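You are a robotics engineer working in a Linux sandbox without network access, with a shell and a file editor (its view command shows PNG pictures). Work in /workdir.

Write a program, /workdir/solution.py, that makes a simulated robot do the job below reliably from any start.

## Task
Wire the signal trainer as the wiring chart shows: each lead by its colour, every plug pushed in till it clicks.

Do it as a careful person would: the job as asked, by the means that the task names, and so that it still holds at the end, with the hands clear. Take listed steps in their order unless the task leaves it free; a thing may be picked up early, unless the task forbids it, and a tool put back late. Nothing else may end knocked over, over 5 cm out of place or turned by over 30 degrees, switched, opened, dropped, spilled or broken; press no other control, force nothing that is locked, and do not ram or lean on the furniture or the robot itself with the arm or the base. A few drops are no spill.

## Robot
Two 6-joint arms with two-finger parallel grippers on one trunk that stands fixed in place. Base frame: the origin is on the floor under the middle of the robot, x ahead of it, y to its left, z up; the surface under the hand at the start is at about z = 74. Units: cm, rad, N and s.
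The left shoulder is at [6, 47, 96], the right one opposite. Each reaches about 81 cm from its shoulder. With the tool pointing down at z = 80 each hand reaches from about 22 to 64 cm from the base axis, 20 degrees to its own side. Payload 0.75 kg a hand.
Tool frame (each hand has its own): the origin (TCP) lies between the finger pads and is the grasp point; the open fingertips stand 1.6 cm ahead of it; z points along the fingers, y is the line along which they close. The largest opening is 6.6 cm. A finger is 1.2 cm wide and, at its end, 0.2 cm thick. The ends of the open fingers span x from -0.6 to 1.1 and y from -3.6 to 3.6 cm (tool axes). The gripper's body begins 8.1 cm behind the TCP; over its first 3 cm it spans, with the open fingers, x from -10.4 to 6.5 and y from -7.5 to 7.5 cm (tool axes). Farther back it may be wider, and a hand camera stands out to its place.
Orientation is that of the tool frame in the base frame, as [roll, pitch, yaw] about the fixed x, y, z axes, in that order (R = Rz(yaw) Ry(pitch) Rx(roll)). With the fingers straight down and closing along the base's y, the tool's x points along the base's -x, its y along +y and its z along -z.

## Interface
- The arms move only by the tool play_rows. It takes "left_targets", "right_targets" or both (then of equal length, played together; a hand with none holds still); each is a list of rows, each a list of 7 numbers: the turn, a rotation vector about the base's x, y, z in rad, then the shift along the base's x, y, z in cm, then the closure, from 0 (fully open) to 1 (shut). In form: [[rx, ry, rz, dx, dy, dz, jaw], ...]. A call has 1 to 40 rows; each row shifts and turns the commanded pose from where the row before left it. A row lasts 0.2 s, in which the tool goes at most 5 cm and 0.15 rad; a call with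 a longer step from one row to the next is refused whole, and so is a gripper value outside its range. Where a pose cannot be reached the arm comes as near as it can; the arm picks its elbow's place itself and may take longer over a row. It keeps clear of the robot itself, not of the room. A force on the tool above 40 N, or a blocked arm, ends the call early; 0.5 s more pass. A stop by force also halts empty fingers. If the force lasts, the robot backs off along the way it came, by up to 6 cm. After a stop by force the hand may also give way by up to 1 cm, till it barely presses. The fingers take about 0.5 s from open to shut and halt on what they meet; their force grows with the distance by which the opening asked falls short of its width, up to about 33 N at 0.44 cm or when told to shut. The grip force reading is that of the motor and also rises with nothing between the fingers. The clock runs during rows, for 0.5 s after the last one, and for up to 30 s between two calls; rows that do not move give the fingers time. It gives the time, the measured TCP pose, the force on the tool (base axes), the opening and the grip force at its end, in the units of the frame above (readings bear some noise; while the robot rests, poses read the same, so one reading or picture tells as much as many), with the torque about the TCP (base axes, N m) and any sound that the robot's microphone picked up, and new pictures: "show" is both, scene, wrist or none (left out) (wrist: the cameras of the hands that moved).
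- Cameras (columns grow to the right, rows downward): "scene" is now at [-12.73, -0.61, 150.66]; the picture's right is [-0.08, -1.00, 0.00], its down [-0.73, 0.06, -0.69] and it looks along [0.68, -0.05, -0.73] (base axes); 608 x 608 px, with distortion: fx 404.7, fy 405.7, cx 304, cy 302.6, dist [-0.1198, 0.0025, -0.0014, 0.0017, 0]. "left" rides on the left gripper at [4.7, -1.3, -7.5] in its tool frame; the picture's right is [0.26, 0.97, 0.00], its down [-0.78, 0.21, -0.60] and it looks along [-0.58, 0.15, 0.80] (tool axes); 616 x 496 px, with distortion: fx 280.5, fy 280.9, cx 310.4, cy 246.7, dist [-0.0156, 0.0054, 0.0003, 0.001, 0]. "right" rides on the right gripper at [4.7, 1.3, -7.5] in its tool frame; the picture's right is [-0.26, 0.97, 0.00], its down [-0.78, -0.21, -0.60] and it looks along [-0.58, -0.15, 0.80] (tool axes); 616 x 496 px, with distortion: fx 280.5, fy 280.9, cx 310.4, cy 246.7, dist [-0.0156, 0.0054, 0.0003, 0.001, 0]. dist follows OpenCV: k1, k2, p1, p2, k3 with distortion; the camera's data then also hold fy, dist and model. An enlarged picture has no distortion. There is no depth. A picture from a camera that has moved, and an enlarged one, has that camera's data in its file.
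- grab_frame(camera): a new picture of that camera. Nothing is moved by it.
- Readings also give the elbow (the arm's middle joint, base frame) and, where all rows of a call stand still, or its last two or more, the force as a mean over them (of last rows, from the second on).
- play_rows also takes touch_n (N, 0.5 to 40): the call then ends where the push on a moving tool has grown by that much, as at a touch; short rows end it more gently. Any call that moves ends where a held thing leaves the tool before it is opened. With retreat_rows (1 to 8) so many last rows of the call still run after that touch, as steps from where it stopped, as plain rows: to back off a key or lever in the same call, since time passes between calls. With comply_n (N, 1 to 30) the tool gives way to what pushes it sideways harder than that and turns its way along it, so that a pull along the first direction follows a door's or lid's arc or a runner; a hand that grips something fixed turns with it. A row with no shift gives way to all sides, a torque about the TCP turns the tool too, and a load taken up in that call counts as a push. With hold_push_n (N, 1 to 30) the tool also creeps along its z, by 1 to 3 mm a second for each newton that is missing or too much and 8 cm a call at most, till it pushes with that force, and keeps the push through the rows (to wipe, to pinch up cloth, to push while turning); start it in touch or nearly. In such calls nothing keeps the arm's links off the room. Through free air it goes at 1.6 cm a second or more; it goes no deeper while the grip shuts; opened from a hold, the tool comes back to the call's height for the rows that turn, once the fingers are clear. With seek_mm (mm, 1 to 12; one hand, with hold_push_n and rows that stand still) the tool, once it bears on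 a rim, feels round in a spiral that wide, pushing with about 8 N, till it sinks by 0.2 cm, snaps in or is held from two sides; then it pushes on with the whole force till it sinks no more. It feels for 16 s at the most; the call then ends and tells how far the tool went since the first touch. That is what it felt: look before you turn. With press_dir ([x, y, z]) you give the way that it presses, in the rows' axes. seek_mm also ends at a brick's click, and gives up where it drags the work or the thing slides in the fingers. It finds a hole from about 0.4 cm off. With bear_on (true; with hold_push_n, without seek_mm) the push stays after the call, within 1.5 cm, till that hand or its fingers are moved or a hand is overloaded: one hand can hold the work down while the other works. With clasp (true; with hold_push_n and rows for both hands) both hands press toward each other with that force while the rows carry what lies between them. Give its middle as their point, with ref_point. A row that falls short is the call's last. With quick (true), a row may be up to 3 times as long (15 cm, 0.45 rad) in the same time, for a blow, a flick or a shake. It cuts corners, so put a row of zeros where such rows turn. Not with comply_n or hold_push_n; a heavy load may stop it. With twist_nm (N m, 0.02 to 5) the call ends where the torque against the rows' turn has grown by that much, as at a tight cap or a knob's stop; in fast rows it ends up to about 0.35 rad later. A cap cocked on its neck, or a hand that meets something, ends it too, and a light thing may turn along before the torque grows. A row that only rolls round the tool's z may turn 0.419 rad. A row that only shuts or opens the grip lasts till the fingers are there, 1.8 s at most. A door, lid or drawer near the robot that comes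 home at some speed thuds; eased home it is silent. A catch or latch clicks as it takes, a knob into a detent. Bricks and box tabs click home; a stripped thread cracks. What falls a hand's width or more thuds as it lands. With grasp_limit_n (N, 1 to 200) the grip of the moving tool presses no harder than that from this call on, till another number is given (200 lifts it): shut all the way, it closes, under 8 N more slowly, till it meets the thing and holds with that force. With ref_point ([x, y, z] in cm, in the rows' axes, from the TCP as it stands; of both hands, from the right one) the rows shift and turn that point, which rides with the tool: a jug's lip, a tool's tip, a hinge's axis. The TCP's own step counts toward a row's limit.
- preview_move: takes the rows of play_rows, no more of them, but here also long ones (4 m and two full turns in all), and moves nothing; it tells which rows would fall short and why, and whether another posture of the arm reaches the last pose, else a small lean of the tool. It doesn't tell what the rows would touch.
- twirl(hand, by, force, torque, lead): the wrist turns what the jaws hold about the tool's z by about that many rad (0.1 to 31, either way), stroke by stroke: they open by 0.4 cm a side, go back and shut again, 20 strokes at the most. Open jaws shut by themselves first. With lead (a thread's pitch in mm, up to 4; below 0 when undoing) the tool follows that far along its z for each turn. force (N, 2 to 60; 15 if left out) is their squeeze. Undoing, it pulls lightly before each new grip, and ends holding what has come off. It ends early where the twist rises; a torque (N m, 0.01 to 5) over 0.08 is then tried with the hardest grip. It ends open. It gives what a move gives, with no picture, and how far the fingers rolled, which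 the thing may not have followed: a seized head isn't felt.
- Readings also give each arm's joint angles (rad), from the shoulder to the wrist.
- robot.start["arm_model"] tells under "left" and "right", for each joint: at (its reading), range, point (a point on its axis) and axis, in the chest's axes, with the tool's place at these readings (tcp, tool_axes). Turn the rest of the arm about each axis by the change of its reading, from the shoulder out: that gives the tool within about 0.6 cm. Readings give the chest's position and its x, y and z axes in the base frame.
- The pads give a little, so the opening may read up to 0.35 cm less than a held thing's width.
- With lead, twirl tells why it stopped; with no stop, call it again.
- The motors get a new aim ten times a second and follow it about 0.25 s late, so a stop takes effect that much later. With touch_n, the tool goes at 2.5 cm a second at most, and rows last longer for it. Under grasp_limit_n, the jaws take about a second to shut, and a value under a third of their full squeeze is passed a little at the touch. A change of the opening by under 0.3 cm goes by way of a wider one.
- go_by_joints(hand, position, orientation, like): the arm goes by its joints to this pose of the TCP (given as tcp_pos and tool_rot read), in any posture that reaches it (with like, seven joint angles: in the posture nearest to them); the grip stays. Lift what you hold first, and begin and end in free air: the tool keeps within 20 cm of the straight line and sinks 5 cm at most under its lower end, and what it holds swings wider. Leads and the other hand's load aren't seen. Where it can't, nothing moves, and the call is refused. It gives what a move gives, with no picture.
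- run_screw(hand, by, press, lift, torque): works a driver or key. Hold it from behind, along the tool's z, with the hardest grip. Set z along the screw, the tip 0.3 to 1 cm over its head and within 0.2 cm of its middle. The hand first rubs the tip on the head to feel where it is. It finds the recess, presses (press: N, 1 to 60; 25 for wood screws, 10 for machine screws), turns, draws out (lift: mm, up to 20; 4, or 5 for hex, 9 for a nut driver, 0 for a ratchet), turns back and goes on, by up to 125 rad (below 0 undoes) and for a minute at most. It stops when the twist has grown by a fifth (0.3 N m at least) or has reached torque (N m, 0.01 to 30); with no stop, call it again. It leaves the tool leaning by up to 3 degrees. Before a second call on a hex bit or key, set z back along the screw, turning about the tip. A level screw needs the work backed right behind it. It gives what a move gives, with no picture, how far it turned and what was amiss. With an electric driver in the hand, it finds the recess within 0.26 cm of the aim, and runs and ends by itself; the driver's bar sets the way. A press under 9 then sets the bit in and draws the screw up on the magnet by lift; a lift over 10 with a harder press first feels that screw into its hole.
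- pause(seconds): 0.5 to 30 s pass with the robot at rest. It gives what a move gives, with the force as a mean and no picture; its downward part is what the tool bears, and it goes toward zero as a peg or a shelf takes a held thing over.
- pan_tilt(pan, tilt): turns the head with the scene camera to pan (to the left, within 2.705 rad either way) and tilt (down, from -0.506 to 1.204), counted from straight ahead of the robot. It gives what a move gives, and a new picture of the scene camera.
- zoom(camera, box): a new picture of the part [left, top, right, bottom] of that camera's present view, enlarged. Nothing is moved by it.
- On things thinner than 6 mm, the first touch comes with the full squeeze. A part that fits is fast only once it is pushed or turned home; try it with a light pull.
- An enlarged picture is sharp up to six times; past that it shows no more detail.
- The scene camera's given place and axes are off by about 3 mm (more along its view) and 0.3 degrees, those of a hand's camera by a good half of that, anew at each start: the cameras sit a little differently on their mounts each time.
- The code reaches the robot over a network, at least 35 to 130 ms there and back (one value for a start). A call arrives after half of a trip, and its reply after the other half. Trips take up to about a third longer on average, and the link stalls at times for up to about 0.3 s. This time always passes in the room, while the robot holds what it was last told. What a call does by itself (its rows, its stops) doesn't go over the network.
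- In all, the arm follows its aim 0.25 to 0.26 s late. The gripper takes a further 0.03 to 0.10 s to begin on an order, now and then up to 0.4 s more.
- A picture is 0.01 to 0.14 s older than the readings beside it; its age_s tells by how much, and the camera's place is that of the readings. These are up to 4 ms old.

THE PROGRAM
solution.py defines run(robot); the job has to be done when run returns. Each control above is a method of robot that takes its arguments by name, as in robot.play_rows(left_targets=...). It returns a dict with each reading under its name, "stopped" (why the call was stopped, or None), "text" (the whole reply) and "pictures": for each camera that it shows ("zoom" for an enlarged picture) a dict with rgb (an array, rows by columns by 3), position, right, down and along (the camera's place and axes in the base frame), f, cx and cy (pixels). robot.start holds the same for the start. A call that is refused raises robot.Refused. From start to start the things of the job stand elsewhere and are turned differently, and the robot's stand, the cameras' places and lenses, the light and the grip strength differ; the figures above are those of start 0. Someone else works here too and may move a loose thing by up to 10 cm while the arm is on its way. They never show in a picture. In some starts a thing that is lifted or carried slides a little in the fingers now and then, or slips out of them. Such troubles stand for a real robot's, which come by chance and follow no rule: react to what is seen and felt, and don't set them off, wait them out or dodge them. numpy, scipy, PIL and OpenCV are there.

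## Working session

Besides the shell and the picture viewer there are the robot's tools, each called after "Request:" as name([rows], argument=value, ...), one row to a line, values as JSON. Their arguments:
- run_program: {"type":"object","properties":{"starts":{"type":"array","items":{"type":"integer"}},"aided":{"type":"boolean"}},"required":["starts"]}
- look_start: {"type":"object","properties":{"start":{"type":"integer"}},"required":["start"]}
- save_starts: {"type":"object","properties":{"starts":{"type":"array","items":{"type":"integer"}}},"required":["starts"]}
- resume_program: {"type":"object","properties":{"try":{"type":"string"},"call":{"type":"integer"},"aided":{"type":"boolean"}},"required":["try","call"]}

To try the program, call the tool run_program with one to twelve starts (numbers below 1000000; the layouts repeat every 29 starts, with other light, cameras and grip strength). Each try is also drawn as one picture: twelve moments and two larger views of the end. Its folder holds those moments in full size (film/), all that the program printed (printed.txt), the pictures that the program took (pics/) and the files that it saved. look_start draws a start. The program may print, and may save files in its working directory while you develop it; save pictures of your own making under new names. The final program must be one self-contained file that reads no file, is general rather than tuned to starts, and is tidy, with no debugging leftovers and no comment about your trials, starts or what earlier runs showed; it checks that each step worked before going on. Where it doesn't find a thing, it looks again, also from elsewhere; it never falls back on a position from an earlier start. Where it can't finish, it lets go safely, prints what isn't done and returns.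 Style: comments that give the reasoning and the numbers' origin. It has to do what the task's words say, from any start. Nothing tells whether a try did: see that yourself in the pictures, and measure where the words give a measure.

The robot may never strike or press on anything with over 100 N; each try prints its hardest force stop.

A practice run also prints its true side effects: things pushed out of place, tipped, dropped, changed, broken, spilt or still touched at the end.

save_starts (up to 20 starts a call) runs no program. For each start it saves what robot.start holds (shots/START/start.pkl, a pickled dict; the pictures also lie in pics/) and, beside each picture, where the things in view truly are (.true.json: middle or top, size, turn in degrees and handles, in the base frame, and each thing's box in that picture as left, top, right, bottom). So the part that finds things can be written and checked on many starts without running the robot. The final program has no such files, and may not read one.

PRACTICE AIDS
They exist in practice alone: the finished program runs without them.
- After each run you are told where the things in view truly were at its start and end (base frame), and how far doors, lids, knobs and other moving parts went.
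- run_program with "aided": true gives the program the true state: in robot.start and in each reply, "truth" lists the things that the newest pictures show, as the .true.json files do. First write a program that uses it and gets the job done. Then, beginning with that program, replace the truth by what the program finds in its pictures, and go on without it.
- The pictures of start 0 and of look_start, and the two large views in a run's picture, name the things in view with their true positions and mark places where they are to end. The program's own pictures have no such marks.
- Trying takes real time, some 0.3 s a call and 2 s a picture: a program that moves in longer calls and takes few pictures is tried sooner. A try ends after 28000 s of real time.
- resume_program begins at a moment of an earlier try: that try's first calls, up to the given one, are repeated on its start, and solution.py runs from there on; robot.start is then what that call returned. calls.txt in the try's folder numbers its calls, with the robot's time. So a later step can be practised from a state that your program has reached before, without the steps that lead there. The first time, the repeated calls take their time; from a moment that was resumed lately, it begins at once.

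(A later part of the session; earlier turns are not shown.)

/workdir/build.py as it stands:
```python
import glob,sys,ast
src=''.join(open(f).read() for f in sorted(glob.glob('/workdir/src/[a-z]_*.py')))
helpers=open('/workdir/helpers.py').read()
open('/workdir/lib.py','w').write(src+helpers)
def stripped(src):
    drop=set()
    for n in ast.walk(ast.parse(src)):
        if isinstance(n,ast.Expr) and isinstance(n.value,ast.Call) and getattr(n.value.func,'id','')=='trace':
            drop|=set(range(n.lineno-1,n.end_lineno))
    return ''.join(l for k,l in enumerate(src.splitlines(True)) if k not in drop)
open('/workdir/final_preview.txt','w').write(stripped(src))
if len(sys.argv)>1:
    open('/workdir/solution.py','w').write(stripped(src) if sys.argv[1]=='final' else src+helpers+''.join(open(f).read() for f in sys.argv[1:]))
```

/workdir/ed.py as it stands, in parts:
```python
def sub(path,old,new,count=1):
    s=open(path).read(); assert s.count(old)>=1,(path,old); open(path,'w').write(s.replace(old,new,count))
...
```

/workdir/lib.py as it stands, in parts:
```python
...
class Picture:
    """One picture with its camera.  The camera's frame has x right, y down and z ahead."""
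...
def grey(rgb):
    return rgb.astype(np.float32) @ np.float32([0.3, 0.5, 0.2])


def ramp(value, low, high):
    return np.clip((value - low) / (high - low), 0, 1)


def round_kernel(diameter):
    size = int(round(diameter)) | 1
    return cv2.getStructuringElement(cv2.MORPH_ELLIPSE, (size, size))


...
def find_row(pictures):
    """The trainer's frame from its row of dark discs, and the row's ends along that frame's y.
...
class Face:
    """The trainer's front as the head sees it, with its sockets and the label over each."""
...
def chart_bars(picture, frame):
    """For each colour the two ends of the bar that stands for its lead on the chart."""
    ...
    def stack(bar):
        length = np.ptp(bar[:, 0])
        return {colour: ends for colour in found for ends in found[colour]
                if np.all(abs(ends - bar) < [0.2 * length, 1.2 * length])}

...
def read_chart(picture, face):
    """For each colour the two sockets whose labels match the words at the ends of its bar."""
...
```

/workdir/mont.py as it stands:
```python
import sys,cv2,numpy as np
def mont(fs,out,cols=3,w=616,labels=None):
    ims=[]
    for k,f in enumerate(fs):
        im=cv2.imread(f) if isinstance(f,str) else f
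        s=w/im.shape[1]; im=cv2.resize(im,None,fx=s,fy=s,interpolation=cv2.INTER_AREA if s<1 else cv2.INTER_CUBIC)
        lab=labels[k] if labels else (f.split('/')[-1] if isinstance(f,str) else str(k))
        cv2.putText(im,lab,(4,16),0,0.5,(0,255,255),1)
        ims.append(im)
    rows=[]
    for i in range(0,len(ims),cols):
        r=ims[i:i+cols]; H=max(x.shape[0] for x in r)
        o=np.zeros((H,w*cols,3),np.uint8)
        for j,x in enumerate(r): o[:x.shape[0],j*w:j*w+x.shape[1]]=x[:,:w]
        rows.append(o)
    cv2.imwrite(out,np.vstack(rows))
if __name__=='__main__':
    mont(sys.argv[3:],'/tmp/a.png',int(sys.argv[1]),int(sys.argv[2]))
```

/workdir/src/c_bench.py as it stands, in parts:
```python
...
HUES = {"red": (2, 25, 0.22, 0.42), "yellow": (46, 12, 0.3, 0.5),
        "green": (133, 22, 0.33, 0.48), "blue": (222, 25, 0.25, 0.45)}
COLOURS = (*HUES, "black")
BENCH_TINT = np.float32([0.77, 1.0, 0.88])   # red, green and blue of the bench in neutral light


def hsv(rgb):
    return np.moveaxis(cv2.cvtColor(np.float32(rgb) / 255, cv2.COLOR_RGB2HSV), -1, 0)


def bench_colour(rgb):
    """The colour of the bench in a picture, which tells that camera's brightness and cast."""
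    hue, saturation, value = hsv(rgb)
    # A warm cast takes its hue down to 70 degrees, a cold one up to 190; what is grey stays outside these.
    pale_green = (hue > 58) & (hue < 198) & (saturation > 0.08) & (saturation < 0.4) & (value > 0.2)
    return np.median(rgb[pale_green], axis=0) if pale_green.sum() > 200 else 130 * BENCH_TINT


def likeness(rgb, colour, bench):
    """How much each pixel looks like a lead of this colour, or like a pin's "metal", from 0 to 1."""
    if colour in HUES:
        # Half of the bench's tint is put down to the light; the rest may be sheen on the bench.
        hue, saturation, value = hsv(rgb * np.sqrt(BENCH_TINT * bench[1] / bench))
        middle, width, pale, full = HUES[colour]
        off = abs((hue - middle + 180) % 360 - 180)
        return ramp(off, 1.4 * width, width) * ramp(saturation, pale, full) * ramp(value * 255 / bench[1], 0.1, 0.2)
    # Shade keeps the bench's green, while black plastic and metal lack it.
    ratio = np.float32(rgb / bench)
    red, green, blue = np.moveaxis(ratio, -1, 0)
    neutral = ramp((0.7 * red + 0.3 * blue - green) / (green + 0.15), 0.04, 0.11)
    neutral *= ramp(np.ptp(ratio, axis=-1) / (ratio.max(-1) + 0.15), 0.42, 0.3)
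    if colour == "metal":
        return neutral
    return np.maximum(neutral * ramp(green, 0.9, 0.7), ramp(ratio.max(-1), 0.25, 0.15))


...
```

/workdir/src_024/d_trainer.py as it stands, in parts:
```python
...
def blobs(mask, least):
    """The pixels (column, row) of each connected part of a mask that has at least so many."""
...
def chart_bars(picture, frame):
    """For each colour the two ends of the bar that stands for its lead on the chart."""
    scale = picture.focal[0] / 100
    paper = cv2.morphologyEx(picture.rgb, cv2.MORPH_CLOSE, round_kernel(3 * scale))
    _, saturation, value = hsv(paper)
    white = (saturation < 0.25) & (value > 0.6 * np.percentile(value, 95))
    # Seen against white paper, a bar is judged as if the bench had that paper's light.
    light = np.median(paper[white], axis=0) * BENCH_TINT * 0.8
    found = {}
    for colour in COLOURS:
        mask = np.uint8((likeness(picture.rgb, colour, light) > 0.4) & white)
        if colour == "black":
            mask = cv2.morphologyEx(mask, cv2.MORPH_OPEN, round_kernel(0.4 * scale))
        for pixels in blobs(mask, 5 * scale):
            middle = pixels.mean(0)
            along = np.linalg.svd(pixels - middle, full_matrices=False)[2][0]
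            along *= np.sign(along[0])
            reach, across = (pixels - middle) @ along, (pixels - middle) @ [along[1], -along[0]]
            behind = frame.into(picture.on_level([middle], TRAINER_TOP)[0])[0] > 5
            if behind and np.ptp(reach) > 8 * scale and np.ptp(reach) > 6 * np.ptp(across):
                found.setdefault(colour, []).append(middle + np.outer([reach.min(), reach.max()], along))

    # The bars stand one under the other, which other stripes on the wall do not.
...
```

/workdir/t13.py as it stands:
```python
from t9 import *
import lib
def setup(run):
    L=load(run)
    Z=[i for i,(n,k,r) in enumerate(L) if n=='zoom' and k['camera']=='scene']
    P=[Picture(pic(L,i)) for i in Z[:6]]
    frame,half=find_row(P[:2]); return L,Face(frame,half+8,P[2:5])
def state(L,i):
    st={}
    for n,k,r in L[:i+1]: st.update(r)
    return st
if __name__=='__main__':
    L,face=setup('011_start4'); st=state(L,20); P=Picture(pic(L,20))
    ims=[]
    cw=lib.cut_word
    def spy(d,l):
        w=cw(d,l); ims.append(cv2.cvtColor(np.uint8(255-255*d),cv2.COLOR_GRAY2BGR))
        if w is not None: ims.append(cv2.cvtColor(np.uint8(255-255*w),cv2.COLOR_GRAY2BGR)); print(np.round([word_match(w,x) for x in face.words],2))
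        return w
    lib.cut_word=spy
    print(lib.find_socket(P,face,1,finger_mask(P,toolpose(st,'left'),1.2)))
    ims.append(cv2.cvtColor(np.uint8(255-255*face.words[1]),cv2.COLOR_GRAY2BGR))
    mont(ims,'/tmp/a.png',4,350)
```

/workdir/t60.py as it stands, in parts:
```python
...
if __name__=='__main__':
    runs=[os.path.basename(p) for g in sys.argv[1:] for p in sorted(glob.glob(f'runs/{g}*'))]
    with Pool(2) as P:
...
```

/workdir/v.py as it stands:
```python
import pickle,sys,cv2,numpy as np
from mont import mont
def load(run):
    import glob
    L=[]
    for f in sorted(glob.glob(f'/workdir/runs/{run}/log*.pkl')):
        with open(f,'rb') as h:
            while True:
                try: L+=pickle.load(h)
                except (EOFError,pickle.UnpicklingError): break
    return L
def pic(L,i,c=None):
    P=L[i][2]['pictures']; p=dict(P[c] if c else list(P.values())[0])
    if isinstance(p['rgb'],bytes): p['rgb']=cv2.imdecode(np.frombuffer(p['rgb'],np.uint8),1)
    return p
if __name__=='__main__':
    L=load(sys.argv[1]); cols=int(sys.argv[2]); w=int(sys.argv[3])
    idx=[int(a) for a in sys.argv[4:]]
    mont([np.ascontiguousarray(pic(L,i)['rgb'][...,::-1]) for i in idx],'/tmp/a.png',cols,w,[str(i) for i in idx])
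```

View /tmp/a.png

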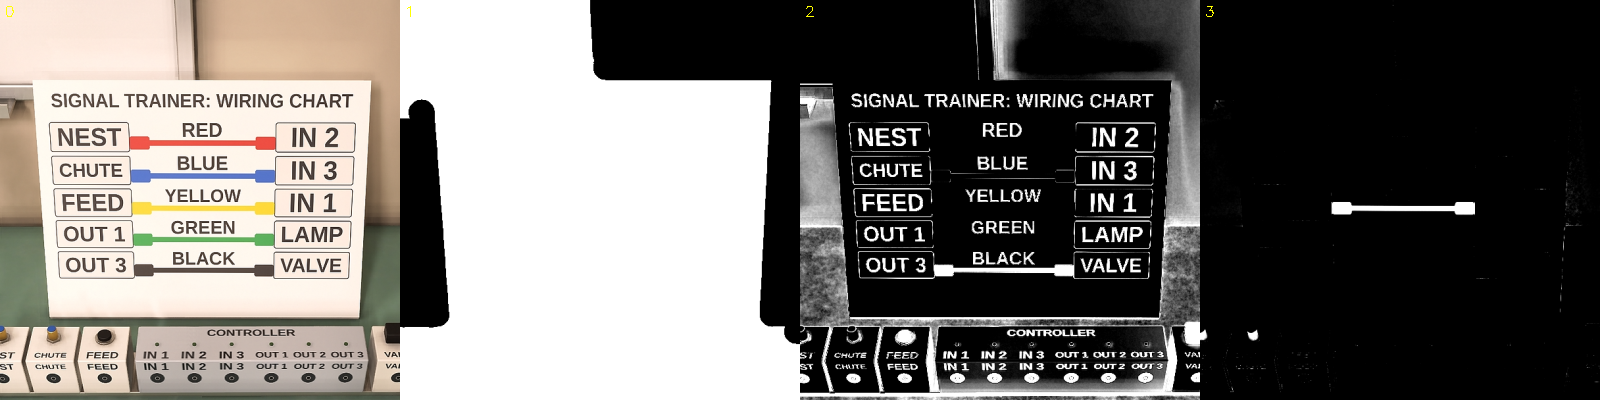

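```bash
cd /workdir && python3 - <<'E'
from ed import *
sub('src/d_trainer.py','''    _, saturation, value = hsv(paper)
    white = (saturation < 0.25) & (value > 0.6 * np.percentile(value, 95))
    # Seen against white paper, a bar is judged as if the bench had that paper's light.
    light = np.median(paper[white], axis=0) * BENCH_TINT * 0.8
    found = {}
    for colour in COLOURS:
        mask = np.uint8((likeness(picture.rgb, colour, light) > 0.4) & white)
        if colour == "black":
            mask = cv2.morphologyEx(mask, cv2.MORPH_OPEN, round_kernel(0.4 * scale))
        for pixels in blobs(mask, 5 * scale):
''','''    white = grey(paper) > 0.5 * np.percentile(grey(paper), 95)
    # Against the paper round it, a bar shows its own colour whatever the light and the camera's cast.
    printed = 160 * np.float32(picture.rgb) / np.maximum(paper, 1)
    found = {}
    for colour in COLOURS:
        mask = np.uint8((likeness(printed, colour, PLAIN_BENCH) > 0.4) & white)
        # A bar is 7 mm thick; the boxes that it touches are drawn far thinner.
        for pixels in blobs(cv2.morphologyEx(mask, cv2.MORPH_OPEN, round_kernel(0.36 * scale)), 5 * scale):
''')
sub('src/c_bench.py','''BENCH_TINT = np.float32([0.77, 1.0, 0.88])   # red, green and blue of the bench in neutral light
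''','''PLAIN_BENCH = np.float32([100, 130, 114])    # red, green and blue of the bench in neutral light
''')
sub('src/c_bench.py','130 * BENCH_TINT','PLAIN_BENCH')
sub('src/c_bench.py','''rgb * np.sqrt(BENCH_TINT * bench[1] / bench))''','''rgb * np.sqrt(PLAIN_BENCH / bench * bench[1] / PLAIN_BENCH[1]))''')
E
grep -n BENCH_TINT src/*; python3 build.py;  OMP_NUM_THREADS=1 timeout 570 python3 t60.py 024_ 021_
```

```text
024_start149 [114. 136. 121.] ['asis:NOSTUDY', 'warm:NOSTUDY', 'cold:NOSTUDY', 'coldbright:NOSTUDY', 'magenta:NOSTUDY']
024_start152 [ 94. 118. 104.] ['coldbright:NOSTUDY']
024_start153 [ 78. 100.  85.] ['green:NOSTUDY']
024_start159 [ 93. 111.  88.] ['coldbright:NOSTUDY']
024_start160 [110. 134. 115.] ['coldbright:NOSTUDY']
024_start171 [ 85. 112.  99.] ['coldbright:NOSTUDY']
024_start181 [133. 148. 121.] ['asis:DIV10 zoom', 'warm:DIV10 zoom', 'cold:DIV10 zoom', 'warmdark:DIV10 zoom', 'coldbright:DIV10 zoom', 'magenta:DIV10 zoom', 'green:DIV10 zoom']
024_start281 [120. 147. 127.] ['asis:NOSTUDY', 'warm:NOSTUDY', 'cold:NOSTUDY', 'warmdark:NOSTUDY', 'coldbright:NOSTUDY', 'magenta:NOSTUDY', 'green:NOSTUDY']
024_start310 [ 92. 115.  97.] []
024_start339 [109. 132. 116.] ['coldbright:NOSTUDY']
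021_start117 [ 92. 126. 113.] ['coldbright:NOSTUDY']
021_start123 [114. 141. 126.] ['coldbright:NOSTUDY']
021_start124 [ 92. 117.  98.] ['warm:NOSTUDY']
021_start130 [ 85. 110.  99.] []
021_start131 [ 88. 109.  96.] ['green:NOSTUDY']
021_start132 [ 90. 119. 112.] []
021_start136 [102. 124. 102.] ['asis:NOSTUDY', 'warm:NOSTUDY', 'cold:NOSTUDY', 'warmdark:NOSTUDY', 'coldbright:NOSTUDY', 'magenta:NOSTUDY', 'green:NOSTUDY']
021_start138 [ 94. 115.  93.] ['coldbright:NOSTUDY']
021_start142 [103. 132. 115.] ['coldbright:NOSTUDY']
021_start144 [ 87. 111. 103.] []
```

```bash
cd /workdir && cat > t61.py <<'E'
from t13 import *
import sys,lib
ims=[]
for arg in sys.argv[1:]:
    run,g=(arg.split(':')+['1'])[:2]; g=np.array(eval(g))
    L=load(run)
    def P(i):
        p=pic(L,i); p['rgb']=np.uint8(np.clip(p['rgb']*g,0,255)); return Picture(p)
    i0=[i for i in range(12) if L[i][0]=='pan_tilt'][0]
    row=find_row([P(i0+1),P(i0+2)]); frame,half=row; face=Face(frame,half+8,[P(i0+k) for k in (3,4,5)])
    print(run,'places',len(face.places),'none',sum(w is None for w in face.words),'view bars',list(chart_bars(P(i0),frame)))
    C=P(i0+6); bars=chart_bars(C,frame); print({c:b.round(0).tolist() for c,b in bars.items()})
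    lsa=lib.linear_sum_assignment
    def spy(m):
        s=np.sort(-m,axis=1); print(' best',s[:,-1].round(2),'second',s[:,-2].round(2)); return lsa(m)
    lib.linear_sum_assignment=spy; print(read_chart(C,face)); lib.linear_sum_assignment=lsa
    scale=C.focal[0]/100
    paper=cv2.morphologyEx(C.rgb,cv2.MORPH_CLOSE,round_kernel(3*scale)); pr=160*np.float32(C.rgb)/np.maximum(paper,1)
    ims+=[np.ascontiguousarray(C.rgb[...,::-1]),np.uint8(pr[...,::-1]),cv2.cvtColor(np.uint8(255*likeness(pr,'black',PLAIN_BENCH)),cv2.COLOR_GRAY2BGR),np.ascontiguousarray(P(i0+4).rgb[...,::-1])]
mont(ims,'/tmp/a.png',4,400)
E
python3 t61.py 024_start281 021_start136 "024_start152:(1.17,1.34,1.56)"
```

```text
024_start281 places 11 none 0 view bars ['red', 'yellow', 'blue', 'black']
{'red': [[201.0, 263.0], [420.0, 272.0]], 'yellow': [[204.0, 361.0], [417.0, 370.0]], 'blue': [[203.0, 313.0], [418.0, 322.0]], 'black': [[206.0, 453.0], [415.0, 463.0]]}
None
021_start136 places 11 none 0 view bars ['red', 'yellow', 'blue', 'black']
{'red': [[202.0, 262.0], [422.0, 271.0]], 'yellow': [[205.0, 360.0], [419.0, 370.0]], 'blue': [[204.0, 312.0], [420.0, 321.0]], 'black': [[207.0, 453.0], [417.0, 463.0]]}
None
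024_start152 places 11 none 0 view bars ['red', 'yellow', 'blue', 'black']
{'red': [[196.0, 266.0], [420.0, 267.0]], 'green': [[202.0, 414.0], [417.0, 415.0]], 'blue': [[197.0, 316.0], [420.0, 318.0]], 'black': [[203.0, 460.0], [416.0, 462.0]]}
None
```

View /tmp/a.png

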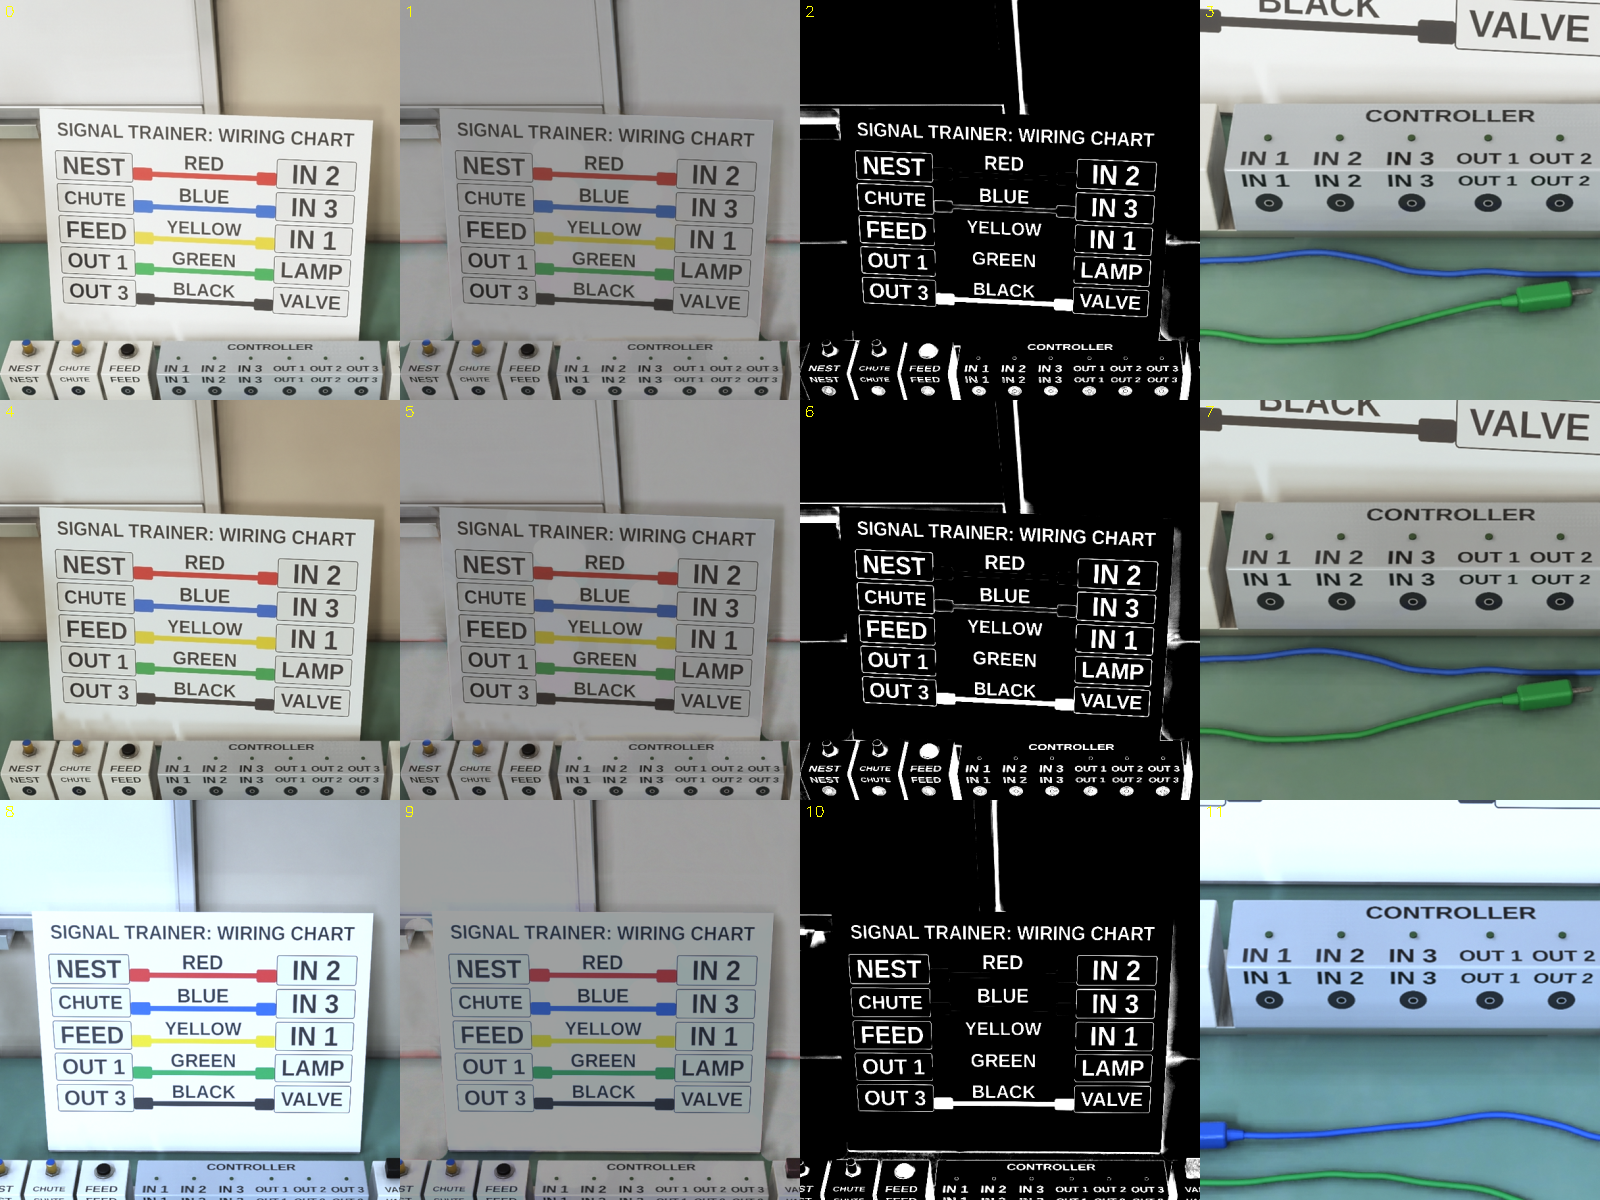

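```bash
cd /workdir && python3 - <<'E'
from ed import *
sub('src/d_trainer.py','''    printed = 160 * np.float32(picture.rgb) / np.maximum(paper, 1)
    found = {}
    for colour in COLOURS:
        mask = np.uint8((likeness(printed, colour, PLAIN_BENCH) > 0.4) & white)
''','''    hue, saturation, value = hsv(255 * np.float32(picture.rgb) / np.maximum(paper, 1))
    inks = {colour: (hue_off(hue, colour) < 30) & (saturation > 0.27) & (value > 0.5) for colour in HUES}
    inks["black"], found = value < 0.5, {}
    for colour in COLOURS:
        mask = np.uint8(inks[colour] & white)
''')
sub('src/c_bench.py','''        middle, width, pale, full = HUES[colour]
        off = abs((hue - middle + 180) % 360 - 180)
        return ramp(off, 1.4 * width, width) * ramp(saturation, pale, full) * ramp(value * 255 / bench[1], 0.1, 0.2)
''','''        _, width, pale, full = HUES[colour]
        return (ramp(hue_off(hue, colour), 1.4 * width, width) * ramp(saturation, pale, full)
                * ramp(value * 255 / bench[1], 0.1, 0.2))
''')
sub('src/c_bench.py','''def bench_colour(rgb):''','''def hue_off(hue, colour):
    return abs((hue - HUES[colour][0] + 180) % 360 - 180)


def bench_colour(rgb):''')
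E
python3 build.py;  OMP_NUM_THREADS=1 timeout 570 python3 t60.py 024_ 021_
```

```text
024_start149 [114. 136. 121.] []
024_start152 [ 94. 118. 104.] []
024_start153 [ 78. 100.  85.] []
024_start159 [ 93. 111.  88.] ['asis:NOSTUDY', 'warm:NOSTUDY', 'cold:NOSTUDY', 'warmdark:NOSTUDY', 'magenta:NOSTUDY']
024_start160 [110. 134. 115.] []
024_start171 [ 85. 112.  99.] []
024_start181 [133. 148. 121.] ['asis:DIV10 zoom', 'warm:DIV10 zoom', 'cold:DIV10 zoom', 'warmdark:DIV10 zoom', 'coldbright:DIV10 zoom', 'magenta:DIV10 zoom', 'green:DIV10 zoom']
024_start281 [120. 147. 127.] []
024_start310 [ 92. 115.  97.] []
024_start339 [109. 132. 116.] []
021_start117 [ 92. 126. 113.] []
021_start123 [114. 141. 126.] []
021_start124 [ 92. 117.  98.] []
021_start130 [ 85. 110.  99.] []
021_start131 [ 88. 109.  96.] ['asis:NOSTUDY', 'warmdark:NOSTUDY']
021_start132 [ 90. 119. 112.] []
021_start136 [102. 124. 102.] []
021_start138 [ 94. 115.  93.] []
021_start142 [103. 132. 115.] []
021_start144 [ 87. 111. 103.] ['asis:NOSTUDY', 'warm:NOSTUDY', 'cold:NOSTUDY', 'warmdark:NOSTUDY', 'magenta:NOSTUDY', 'green:NOSTUDY']
```

```bash
cd /workdir && sed -i "s/cv2.cvtColor(np.uint8(255\*likeness(pr,'black',PLAIN_BENCH)),cv2.COLOR_GRAY2BGR)/cv2.cvtColor(255*cv2.morphologyEx(np.uint8(pr.max(-1)<80),cv2.MORPH_OPEN,round_kernel(0.36*scale)),cv2.COLOR_GRAY2BGR)/" t61.py && python3 t61.py 024_start159 021_start144 021_start131
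```

```text
024_start159 places 11 none 0 view bars ['red', 'yellow', 'blue', 'black']
{'red': [[196.0, 239.0], [416.0, 243.0]], 'yellow': [[197.0, 337.0], [412.0, 341.0]], 'blue': [[197.0, 288.0], [414.0, 293.0]], 'black': [[197.0, 430.0], [409.0, 435.0]]}
None
021_start144 places 11 none 0 view bars ['red', 'yellow', 'blue', 'black']
{'red': [[195.0, 240.0], [410.0, 250.0]], 'yellow': [[190.0, 335.0], [400.0, 346.0]], 'blue': [[193.0, 288.0], [405.0, 298.0]], 'black': [[186.0, 425.0], [392.0, 437.0]]}
None
021_start131 places 11 none 0 view bars ['red', 'yellow', 'blue', 'black']
{'red': [[203.0, 238.0], [420.0, 247.0]], 'yellow': [[206.0, 336.0], [419.0, 345.0]], 'blue': [[205.0, 288.0], [419.0, 296.0]], 'black': [[209.0, 429.0], [418.0, 439.0]]}
None
```

```bash
cd /workdir && cat > t62.py <<'E'
from v import *
from lib import *
import glob,os
for p in sorted(glob.glob('runs/02[14]_*')):
    run=os.path.basename(p); L=[]
    with open(p+'/log00.pkl','rb') as h:
        for _ in range(14): L+=pickle.load(h)
    i0=[i for i in range(12) if L[i][0]=='pan_tilt'][0]
    frame,half=find_row([Picture(pic(L,i0+k)) for k in (1,2)]); C=Picture(pic(L,i0+6)); bars=chart_bars(C,frame)
    paper=cv2.morphologyEx(C.rgb,cv2.MORPH_CLOSE,round_kernel(3*C.focal[0]/100)); H=np.stack(hsv(255*np.float32(C.rgb)/np.maximum(paper,1)),-1)
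    r,k=bars['red'].mean(0),bars['black'].mean(0); m={c:b.mean(0) for c,b in bars.items()}; m['green']=(m['yellow']+m['black'])/2+[0,1]
    print(run[9:],*[f"{c[:3]} {H[int(round(m[c][1])),int(m[c][0])][0]:3.0f} {H[int(round(m[c][1])),int(m[c][0])][1]:.2f} {H[int(round(m[c][1])),int(m[c][0])][2]:.2f} |" for c in COLOURS],'green' in bars)
E
python3 t62.py
```

```text
117 red   1 0.62 0.78 | yel  53 0.72 0.88 | gre 137 0.55 0.64 | blu 221 0.65 0.80 | bla 220 0.12 0.30 | True
123 red   2 0.62 0.81 | yel  53 0.67 0.87 | gre 132 0.51 0.67 | blu 220 0.59 0.80 | bla   0 0.02 0.31 | True
124 red   2 0.66 0.78 | yel  52 0.75 0.88 | gre 132 0.53 0.62 | blu 222 0.62 0.75 | bla  22 0.02 0.27 | True
130 red   0 0.66 0.77 | yel  51 0.76 0.91 | gre 136 0.56 0.62 | blu 222 0.67 0.76 | bla 247 0.07 0.25 | True
131 red   0 0.67 0.72 | yel  50 0.76 0.84 | gre 133 0.55 0.56 | blu 223 0.64 0.70 | bla 260 0.05 0.23 | False
132 red   0 0.66 0.75 | yel  51 0.76 0.89 | gre 139 0.59 0.60 | blu 221 0.68 0.76 | bla 227 0.14 0.24 | True
136 red   4 0.65 0.82 | yel  53 0.69 0.92 | gre 123 0.46 0.68 | blu 223 0.55 0.79 | bla  23 0.16 0.34 | True
138 red   2 0.68 0.78 | yel  51 0.79 0.88 | gre 129 0.54 0.60 | blu 221 0.64 0.73 | bla  21 0.06 0.26 | True
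142 red   1 0.67 0.78 | yel  53 0.76 0.86 | gre 135 0.59 0.62 | blu 221 0.69 0.77 | bla 223 0.11 0.25 | True
144 red 359 0.62 0.71 | yel  51 0.74 0.81 | gre 137 0.56 0.57 | blu 223 0.65 0.71 | bla 237 0.08 0.26 | False
149 red   3 0.62 0.83 | yel  54 0.65 0.91 | gre 131 0.49 0.71 | blu 219 0.58 0.80 | bla  15 0.07 0.33 | True
152 red   0 0.65 0.81 | yel  51 0.74 0.89 | gre 136 0.55 0.65 | blu 222 0.65 0.78 | bla 234 0.08 0.28 | True
153 red   2 0.67 0.71 | yel  51 0.77 0.80 | gre 133 0.54 0.57 | blu 222 0.64 0.69 | bla 260 0.01 0.24 | True
159 red   4 0.70 0.71 | yel  50 0.80 0.79 | gre 125 0.52 0.54 | blu 223 0.61 0.65 | bla  10 0.16 0.24 | False
160 red   2 0.66 0.83 | yel  51 0.73 0.93 | gre 130 0.50 0.66 | blu 222 0.60 0.78 | bla   0 0.06 0.31 | True
171 red   1 0.69 0.78 | yel  52 0.79 0.91 | gre 133 0.58 0.62 | blu 222 0.68 0.75 | bla 259 0.02 0.23 | True
181 red   5 0.71 0.95 | yel  49 0.76 1.00 | gre 116 0.47 0.70 | blu 224 0.54 0.80 | bla  22 0.24 0.36 | True
281 red   5 0.61 0.85 | yel  54 0.62 0.93 | gre 128 0.45 0.75 | blu 220 0.55 0.84 | bla  30 0.09 0.36 | True
310 red   2 0.64 0.74 | yel  51 0.73 0.88 | gre 135 0.53 0.60 | blu 223 0.64 0.73 | bla 254 0.06 0.27 | True
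339 red   1 0.57 0.83 | yel  53 0.65 0.92 | gre 134 0.49 0.71 | blu 220 0.57 0.82 | bla 270 0.03 0.33 | True
```

```bash
cd /workdir && python3 - <<'E'
from ed import *
sub('src/d_trainer.py','''(saturation > 0.27) & (value > 0.5) for colour in HUES}
    inks["black"], found = value < 0.5, {}
''','''(saturation > 0.27) & (value > 0.4) for colour in HUES}
    inks["black"], found = value < 0.47, {}      # it gives back a third of the paper's light, green over half
''')
E
python3 build.py; sed -i "s/for g in sys.argv\[1:\] for p in sorted(glob.glob(f'runs\/{g}\*'))/for g in sys.argv[1:] for p in sorted(glob.glob(f'runs\/{g}*')) if '181' not in p/" t60.py;  OMP_NUM_THREADS=1 timeout 570 python3 t60.py 024_ 021_ 019_ 018_ | grep -v '\[\]$'
```

```text
(no output)
```

```bash
cd /workdir && (OMP_NUM_THREADS=1 timeout 570 python3 t60.py 019_ 018_ > /tmp/o.txt; wc -l /tmp/o.txt; grep -vc '\[\]$' /tmp/o.txt); python3 t61.py 024_start181 | tail -3; ls shots | wc -l
```

```text
15 /tmp/o.txt
3
{'red': [[196.0, 217.0], [419.0, 217.0]], 'yellow': [[200.0, 316.0], [417.0, 316.0]], 'green': [[203.0, 364.0], [416.0, 364.0]], 'blue': [[199.0, 267.0], [417.0, 268.0]], 'black': [[203.0, 410.0], [416.0, 411.0]]}
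 best [0.99 0.99 0.98 0.97 0.99 0.99 0.98 0.98 0.99 0.99] second [0.25 0.9  0.32 0.9  0.23 0.83 0.9  0.19 0.92 0.3 ]
{'red': (np.int64(0), np.int64(4)), 'blue': (np.int64(1), np.int64(5)), 'yellow': (np.int64(2), np.int64(3)), 'green': (np.int64(6), np.int64(10)), 'black': (np.int64(8), np.int64(9))}
29
multiprocessing.pool.RemoteTraceback: 
"""
Traceback (most recent call last):
  File "/workdir/t60.py", line 8, in one
    b=bench_colour(pic(L,[i for i in range(1,20) if L[i][0]=='zoom'][0])['rgb'])
                                                    ~^^^
IndexError: list index out of range
"""

The above exception was the direct cause of the following exception:

Traceback (most recent call last):
  File "/workdir/t60.py", line 35, in <module>
    for r in P.imap(one,runs): print(*r,flush=True)
             ~~~~~~^^^^^^^^^^
IndexError: list index out of range
```

```bash
cd /workdir; cat /tmp/o.txt; (OMP_NUM_THREADS=1 timeout 560 python3 t60.py 024_ > /tmp/o2.txt 2>&1; cat /tmp/o2.txt)
```

```text
019_start58 [ 83. 105.  88.] ['coldbright:NOSTUDY']
019_start60 [103. 122. 100.] []
019_start61 [ 97. 132. 116.] []
019_start62 [80. 99. 85.] []
019_start63 [ 98. 121. 102.] []
019_start65 [123. 143. 127.] []
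019_start71 [ 89. 115. 107.] ['coldbright:NOSTUDY']
019_start79 [ 82. 100.  84.] []
019_start84 [100. 123. 102.] ["warm:['black0.68->[0.81, 0.68, 0.67]']"]
019_start85 [ 89. 120. 113.] []
018_start44 [ 91. 112.  91.] []
018_start45 [ 89. 118. 103.] []
018_start46 [100. 120. 104.] []
018_start48 [100. 121. 102.] []
018_start49 [ 86. 111.  90.] []
024_start149 [114. 136. 121.] []
024_start152 [ 94. 118. 104.] []
024_start153 [ 78. 100.  85.] []
024_start159 [ 93. 111.  88.] []
024_start160 [110. 134. 115.] []
024_start171 [ 85. 112.  99.] []
024_start281 [120. 147. 127.] []
024_start310 [ 92. 115.  97.] []
024_start339 [109. 132. 116.] []
```

```bash
cd /workdir && python3 t61.py "019_start58:(1.325,1.505,1.84)" "019_start71:(1.236,1.374,1.514)"
```

```text
019_start58 places 11 none 0 view bars ['red', 'yellow', 'green', 'blue', 'black']
{'red': [[195.0, 239.0], [411.0, 251.0]], 'yellow': [[190.0, 334.0], [401.0, 347.0]], 'green': [[188.0, 380.0], [396.0, 393.0]], 'blue': [[192.0, 287.0], [406.0, 299.0]]}
None
019_start71 places 11 none 0 view bars ['red', 'yellow', 'green', 'blue', 'black']
{'red': [[197.0, 263.0], [411.0, 277.0]], 'yellow': [[192.0, 357.0], [401.0, 372.0]], 'green': [[189.0, 402.0], [395.0, 418.0]], 'blue': [[194.0, 310.0], [407.0, 326.0]]}
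None
```

View /tmp/a.png

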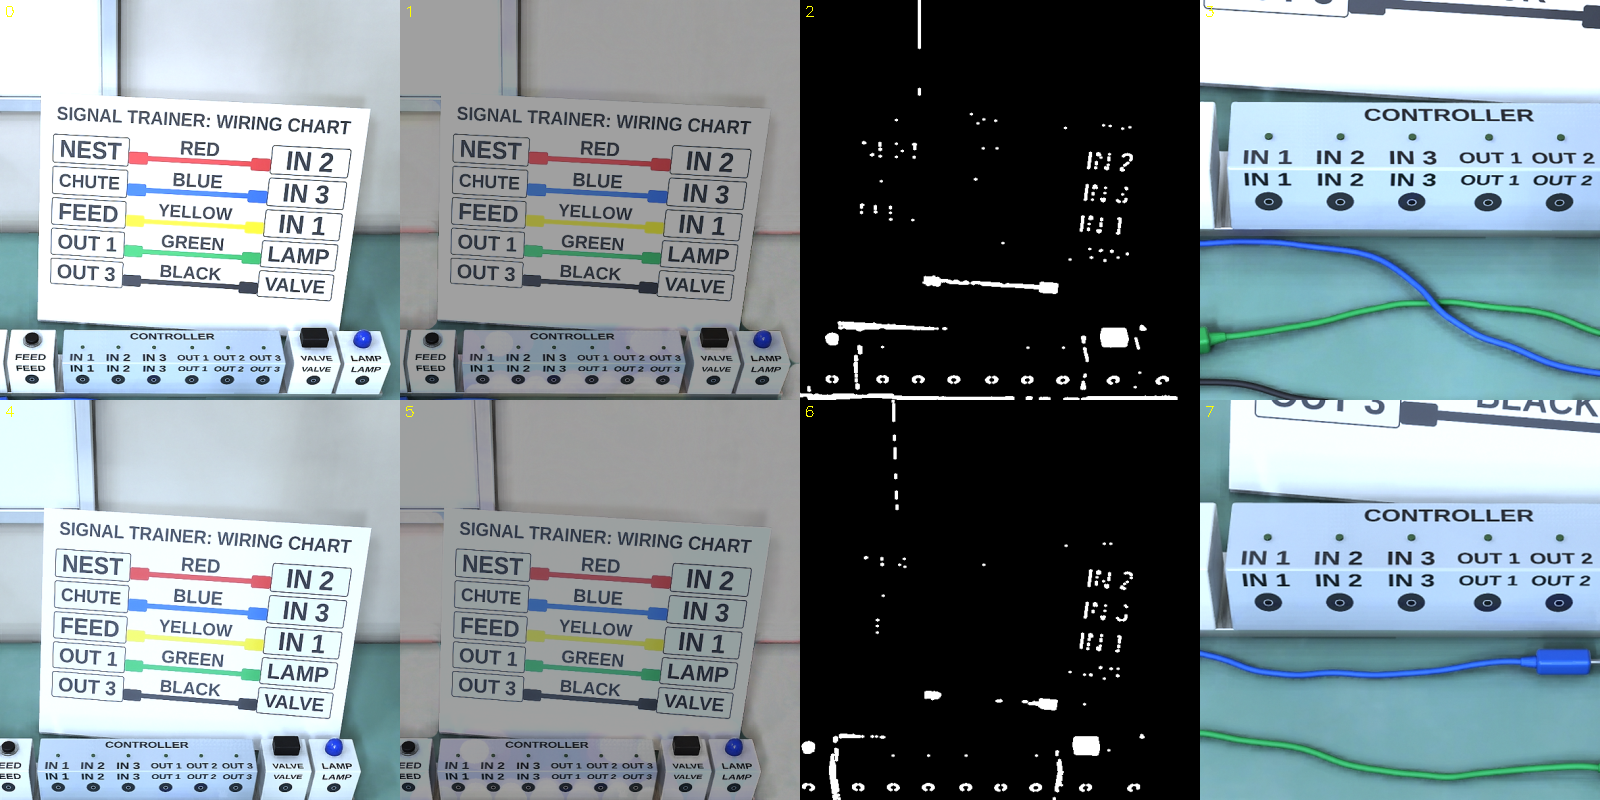

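```bash
cd /workdir && python3 - <<'E'
from ed import *
sub('src/d_trainer.py','''    inks = {colour: (hue_off(hue, colour) < 30) & (saturation > 0.27) & (value > 0.4) for colour in HUES}
    inks["black"], found = value < 0.47, {}      # it gives back a third of the paper's light, green over half
''','''    coloured = saturation * value > 0.2      # green, the dullest, has 0.28 and more
    inks = {colour: coloured & (hue_off(hue, colour) < 30) for colour in HUES}
    inks["black"], found = ~coloured & (value < 0.6), {}
''')
E
python3 build.py; cat > t63.py <<'E'
# chart reading only, under casts and exposures, on all logged first looks
from v import *
from lib import *
import glob,os
from multiprocessing import Pool
T={'asis':None,'warm':(112,120,84),'cold':(84,120,124),'warmdark':(66,70,50),'coldbright':(110,158,162),'warmbright':(150,160,115),'green':(84,125,92)}
WIR={'red':(0,4),'blue':(1,5),'yellow':(2,3),'green':(6,10),'black':(8,9)}
def one(p):
    L=[]
    try:
        with open(p+'/log00.pkl','rb') as h:
            for _ in range(14): L+=pickle.load(h)
        i0=[i for i in range(12) if L[i][0]=='pan_tilt'][0]
    except Exception: return p,'no log'
    D=[pic(L,i0+k) for k in range(7)]; b=bench_colour(D[1]['rgb']); bad=[]
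    for name,t in T.items():
        g=1 if t is None else np.array(t)/b
        P=[Picture({**d,'rgb':np.clip(d['rgb']*g,0,255)}) for d in D]
        row=find_row(P[1:3])
        if row is None: bad.append(name+':row'); continue
        face=Face(row[0],row[1]+8,P[3:6]); n=len(chart_bars(P[0],row[0])); w=read_chart(P[6],face)
        if n<4 or w is None or {c:tuple(map(int,s)) for c,s in w.items()}!=WIR: bad.append(f'{name}:{n}:{len(face.places)}:{w}')
    return p,bad
if __name__=='__main__':
    with Pool(2) as P:
        for r in P.imap(one,sorted(glob.glob('runs/01[89]_*')+glob.glob('runs/02[14]_*'))): print(*r,flush=True)
    print('done')
E
OMP_NUM_THREADS=1 timeout 570 python3 t63.py > /tmp/o.txt 2>&1; wc -l < /tmp/o.txt; grep -v '\[\]$' /tmp/o.txt
```

```text
43
runs/018_start44 no log
runs/018_start45 no log
runs/018_start46 no log
runs/018_start48 no log
runs/018_start49 no log
runs/018_start50 no log
runs/018_start51 no log
runs/018_start52 no log
runs/018_start53 no log
runs/018_start54 no log
runs/018_start55 no log
runs/018_start56 no log
runs/019_start58 ["warmbright:3:11:{'red': (np.int64(0), np.int64(4)), 'blue': (np.int64(1), np.int64(5)), 'yellow': (np.int64(2), np.int64(3)), 'green': (np.int64(6), np.int64(10)), 'black': (np.int64(8), np.int64(9))}"]
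runs/019_start60 ["warmbright:2:11:{'red': (np.int64(0), np.int64(4)), 'blue': (np.int64(1), np.int64(5)), 'yellow': (np.int64(2), np.int64(3)), 'green': (np.int64(6), np.int64(10)), 'black': (np.int64(8), np.int64(9))}"]
runs/019_start62 ["warmbright:3:11:{'red': (np.int64(0), np.int64(4)), 'blue': (np.int64(1), np.int64(5)), 'yellow': (np.int64(2), np.int64(3)), 'green': (np.int64(6), np.int64(10)), 'black': (np.int64(8), np.int64(9))}"]
runs/019_start71 ["warmbright:3:11:{'red': (np.int64(0), np.int64(4)), 'blue': (np.int64(1), np.int64(5)), 'yellow': (np.int64(2), np.int64(3)), 'green': (np.int64(6), np.int64(10)), 'black': (np.int64(8), np.int64(9))}"]
runs/019_start79 ["warmbright:2:11:{'red': (np.int64(0), np.int64(4)), 'blue': (np.int64(1), np.int64(5)), 'yellow': (np.int64(2), np.int64(3)), 'green': (np.int64(6), np.int64(10)), 'black': (np.int64(8), np.int64(9))}"]
runs/019_start84 ["warmbright:3:11:{'red': (np.int64(0), np.int64(4)), 'blue': (np.int64(1), np.int64(5)), 'yellow': (np.int64(2), np.int64(3)), 'green': (np.int64(6), np.int64(10)), 'black': (np.int64(8), np.int64(9))}"]
runs/019_start85 ["warmbright:3:11:{'red': (np.int64(0), np.int64(4)), 'blue': (np.int64(1), np.int64(5)), 'yellow': (np.int64(2), np.int64(3)), 'green': (np.int64(6), np.int64(10)), 'black': (np.int64(8), np.int64(9))}"]
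runs/021_start117 ["warmbright:3:11:{'red': (np.int64(0), np.int64(4)), 'blue': (np.int64(1), np.int64(5)), 'yellow': (np.int64(2), np.int64(3)), 'green': (np.int64(6), np.int64(10)), 'black': (np.int64(8), np.int64(9))}"]
runs/021_start124 ["warmbright:2:11:{'red': (np.int64(0), np.int64(4)), 'blue': (np.int64(1), np.int64(5)), 'yellow': (np.int64(2), np.int64(3)), 'green': (np.int64(6), np.int64(10)), 'black': (np.int64(8), np.int64(9))}"]
runs/021_start131 ["warmbright:2:11:{'red': (np.int64(0), np.int64(4)), 'blue': (np.int64(1), np.int64(5)), 'yellow': (np.int64(2), np.int64(3)), 'green': (np.int64(6), np.int64(10)), 'black': (np.int64(8), np.int64(9))}"]
runs/021_start132 ["warmbright:3:11:{'red': (np.int64(0), np.int64(4)), 'blue': (np.int64(1), np.int64(5)), 'yellow': (np.int64(2), np.int64(3)), 'green': (np.int64(6), np.int64(10)), 'black': (np.int64(8), np.int64(9))}"]
runs/021_start136 ["warmbright:3:11:{'red': (np.int64(0), np.int64(4)), 'blue': (np.int64(1), np.int64(5)), 'yellow': (np.int64(2), np.int64(3)), 'green': (np.int64(6), np.int64(10)), 'black': (np.int64(8), np.int64(9))}"]
runs/021_start138 ["warmbright:2:11:{'red': (np.int64(0), np.int64(4)), 'blue': (np.int64(1), np.int64(5)), 'yellow': (np.int64(2), np.int64(3)), 'green': (np.int64(6), np.int64(10)), 'black': (np.int64(8), np.int64(9))}"]
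runs/024_start159 ["warmbright:3:11:{'red': (np.int64(0), np.int64(4)), 'blue': (np.int64(1), np.int64(5)), 'yellow': (np.int64(2), np.int64(3)), 'green': (np.int64(6), np.int64(10)), 'black': (np.int64(8), np.int64(9))}"]
runs/024_start160 ["warmbright:3:11:{'red': (np.int64(0), np.int64(4)), 'blue': (np.int64(1), np.int64(5)), 'yellow': (np.int64(2), np.int64(3)), 'green': (np.int64(6), np.int64(10)), 'black': (np.int64(8), np.int64(9))}"]
runs/024_start310 ["warmbright:2:11:{'red': (np.int64(0), np.int64(4)), 'blue': (np.int64(1), np.int64(5)), 'yellow': (np.int64(2), np.int64(3)), 'green': (np.int64(6), np.int64(10)), 'black': (np.int64(8), np.int64(9))}"]
runs/024_start339 ["warmbright:3:11:{'red': (np.int64(0), np.int64(4)), 'blue': (np.int64(1), np.int64(5)), 'yellow': (np.int64(2), np.int64(3)), 'green': (np.int64(6), np.int64(10)), 'black': (np.int64(8), np.int64(9))}"]
done
```

```bash
cd /workdir && cat > t64.py <<'E'
# whole replay with the hands' pictures recoloured
from replay import *
import replay,v,lib,re
from lib import bench_colour
T={'warm':(104,110,76),'cold':(78,116,122),'dark':(52,68,58),'bright':(135,172,150)}
def go(a):
    run,name=a; L=load(run); G={}
    for c in ('left','right'):
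        B=[bench_colour(v.pic(L,i)['rgb']) for i in range(len(L)) if L[i][0]=='grab_frame' and L[i][1]['camera']==c]
        G[c]=np.array(T[name])/np.median(B,0)
    def tinted(L,i,c=None):
        p=v.pic(L,i,c); cam=L[i][1].get('camera')
        if cam in G: p['rgb']=np.uint8(np.clip(p['rgb']*G[cam],0,255))
        return p
    replay.pic=tinted
    r=replay.one(('lib',run)); t=open(f'/tmp/replay_{run}.txt').read(); open(f'/tmp/replay_{run}_{name}.txt','w').write(t)
    sh=lambda k:[float(l.split()[-1]) for l in t.splitlines() if k in l]
    return name,r,'min refit',min(sh('refit')+[9]),'hover',min(sh('hover fit')+[9]),'labels',min([float(l.split()[-2]) for l in t.splitlines() if 'labels' in l]+[9])
if __name__=='__main__':
    with Pool(2) as P:
        for r in P.imap(go,[tuple(a.split(':')) for a in sys.argv[1:]]): print(*r,flush=True)
    print('done')
E
OMP_NUM_THREADS=1 nohup python3 t64.py 024_start149:warm 024_start152:cold 024_start153:warm 024_start160:cold 024_start171:dark 024_start281:bright 024_start339:warm 024_start149:cold > /tmp/o3.txt 2>&1 &
sleep 560; cat /tmp/o3.txt
```

```text
warm 024_start149 diverged at 550 zoom of 556 worst shift diff 4.477 269s '' min refit 0.39 hover 0.75 labels 0.99057007
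cold 024_start152 diverged at 54 zoom of 489 worst shift diff 5.726 23s '' min refit 0.56 hover 0.99 labels 0.99305373
warm 024_start153 end of 523 worst shift diff 0.683 250s 'All leads are wired.\n' min refit 0.4 hover 0.95 labels 0.95755583
cold 024_start160 end of 581 worst shift diff 8.340 199s 'All leads are wired.\n' min refit 0.44 hover 0.66 labels 0.95789075
dark 024_start171 diverged at 92 zoom of 554 worst shift diff 23.525 68s 'Setback: the black plug does not show where it should.\n' min refit 0.24 hover 0.88 labels 0.9940101
bright 024_start281 end of 573 worst shift diff 1.160 177s 'All leads are wired.\n' min refit 0.48 hover 0.34 labels 0.9814994
```

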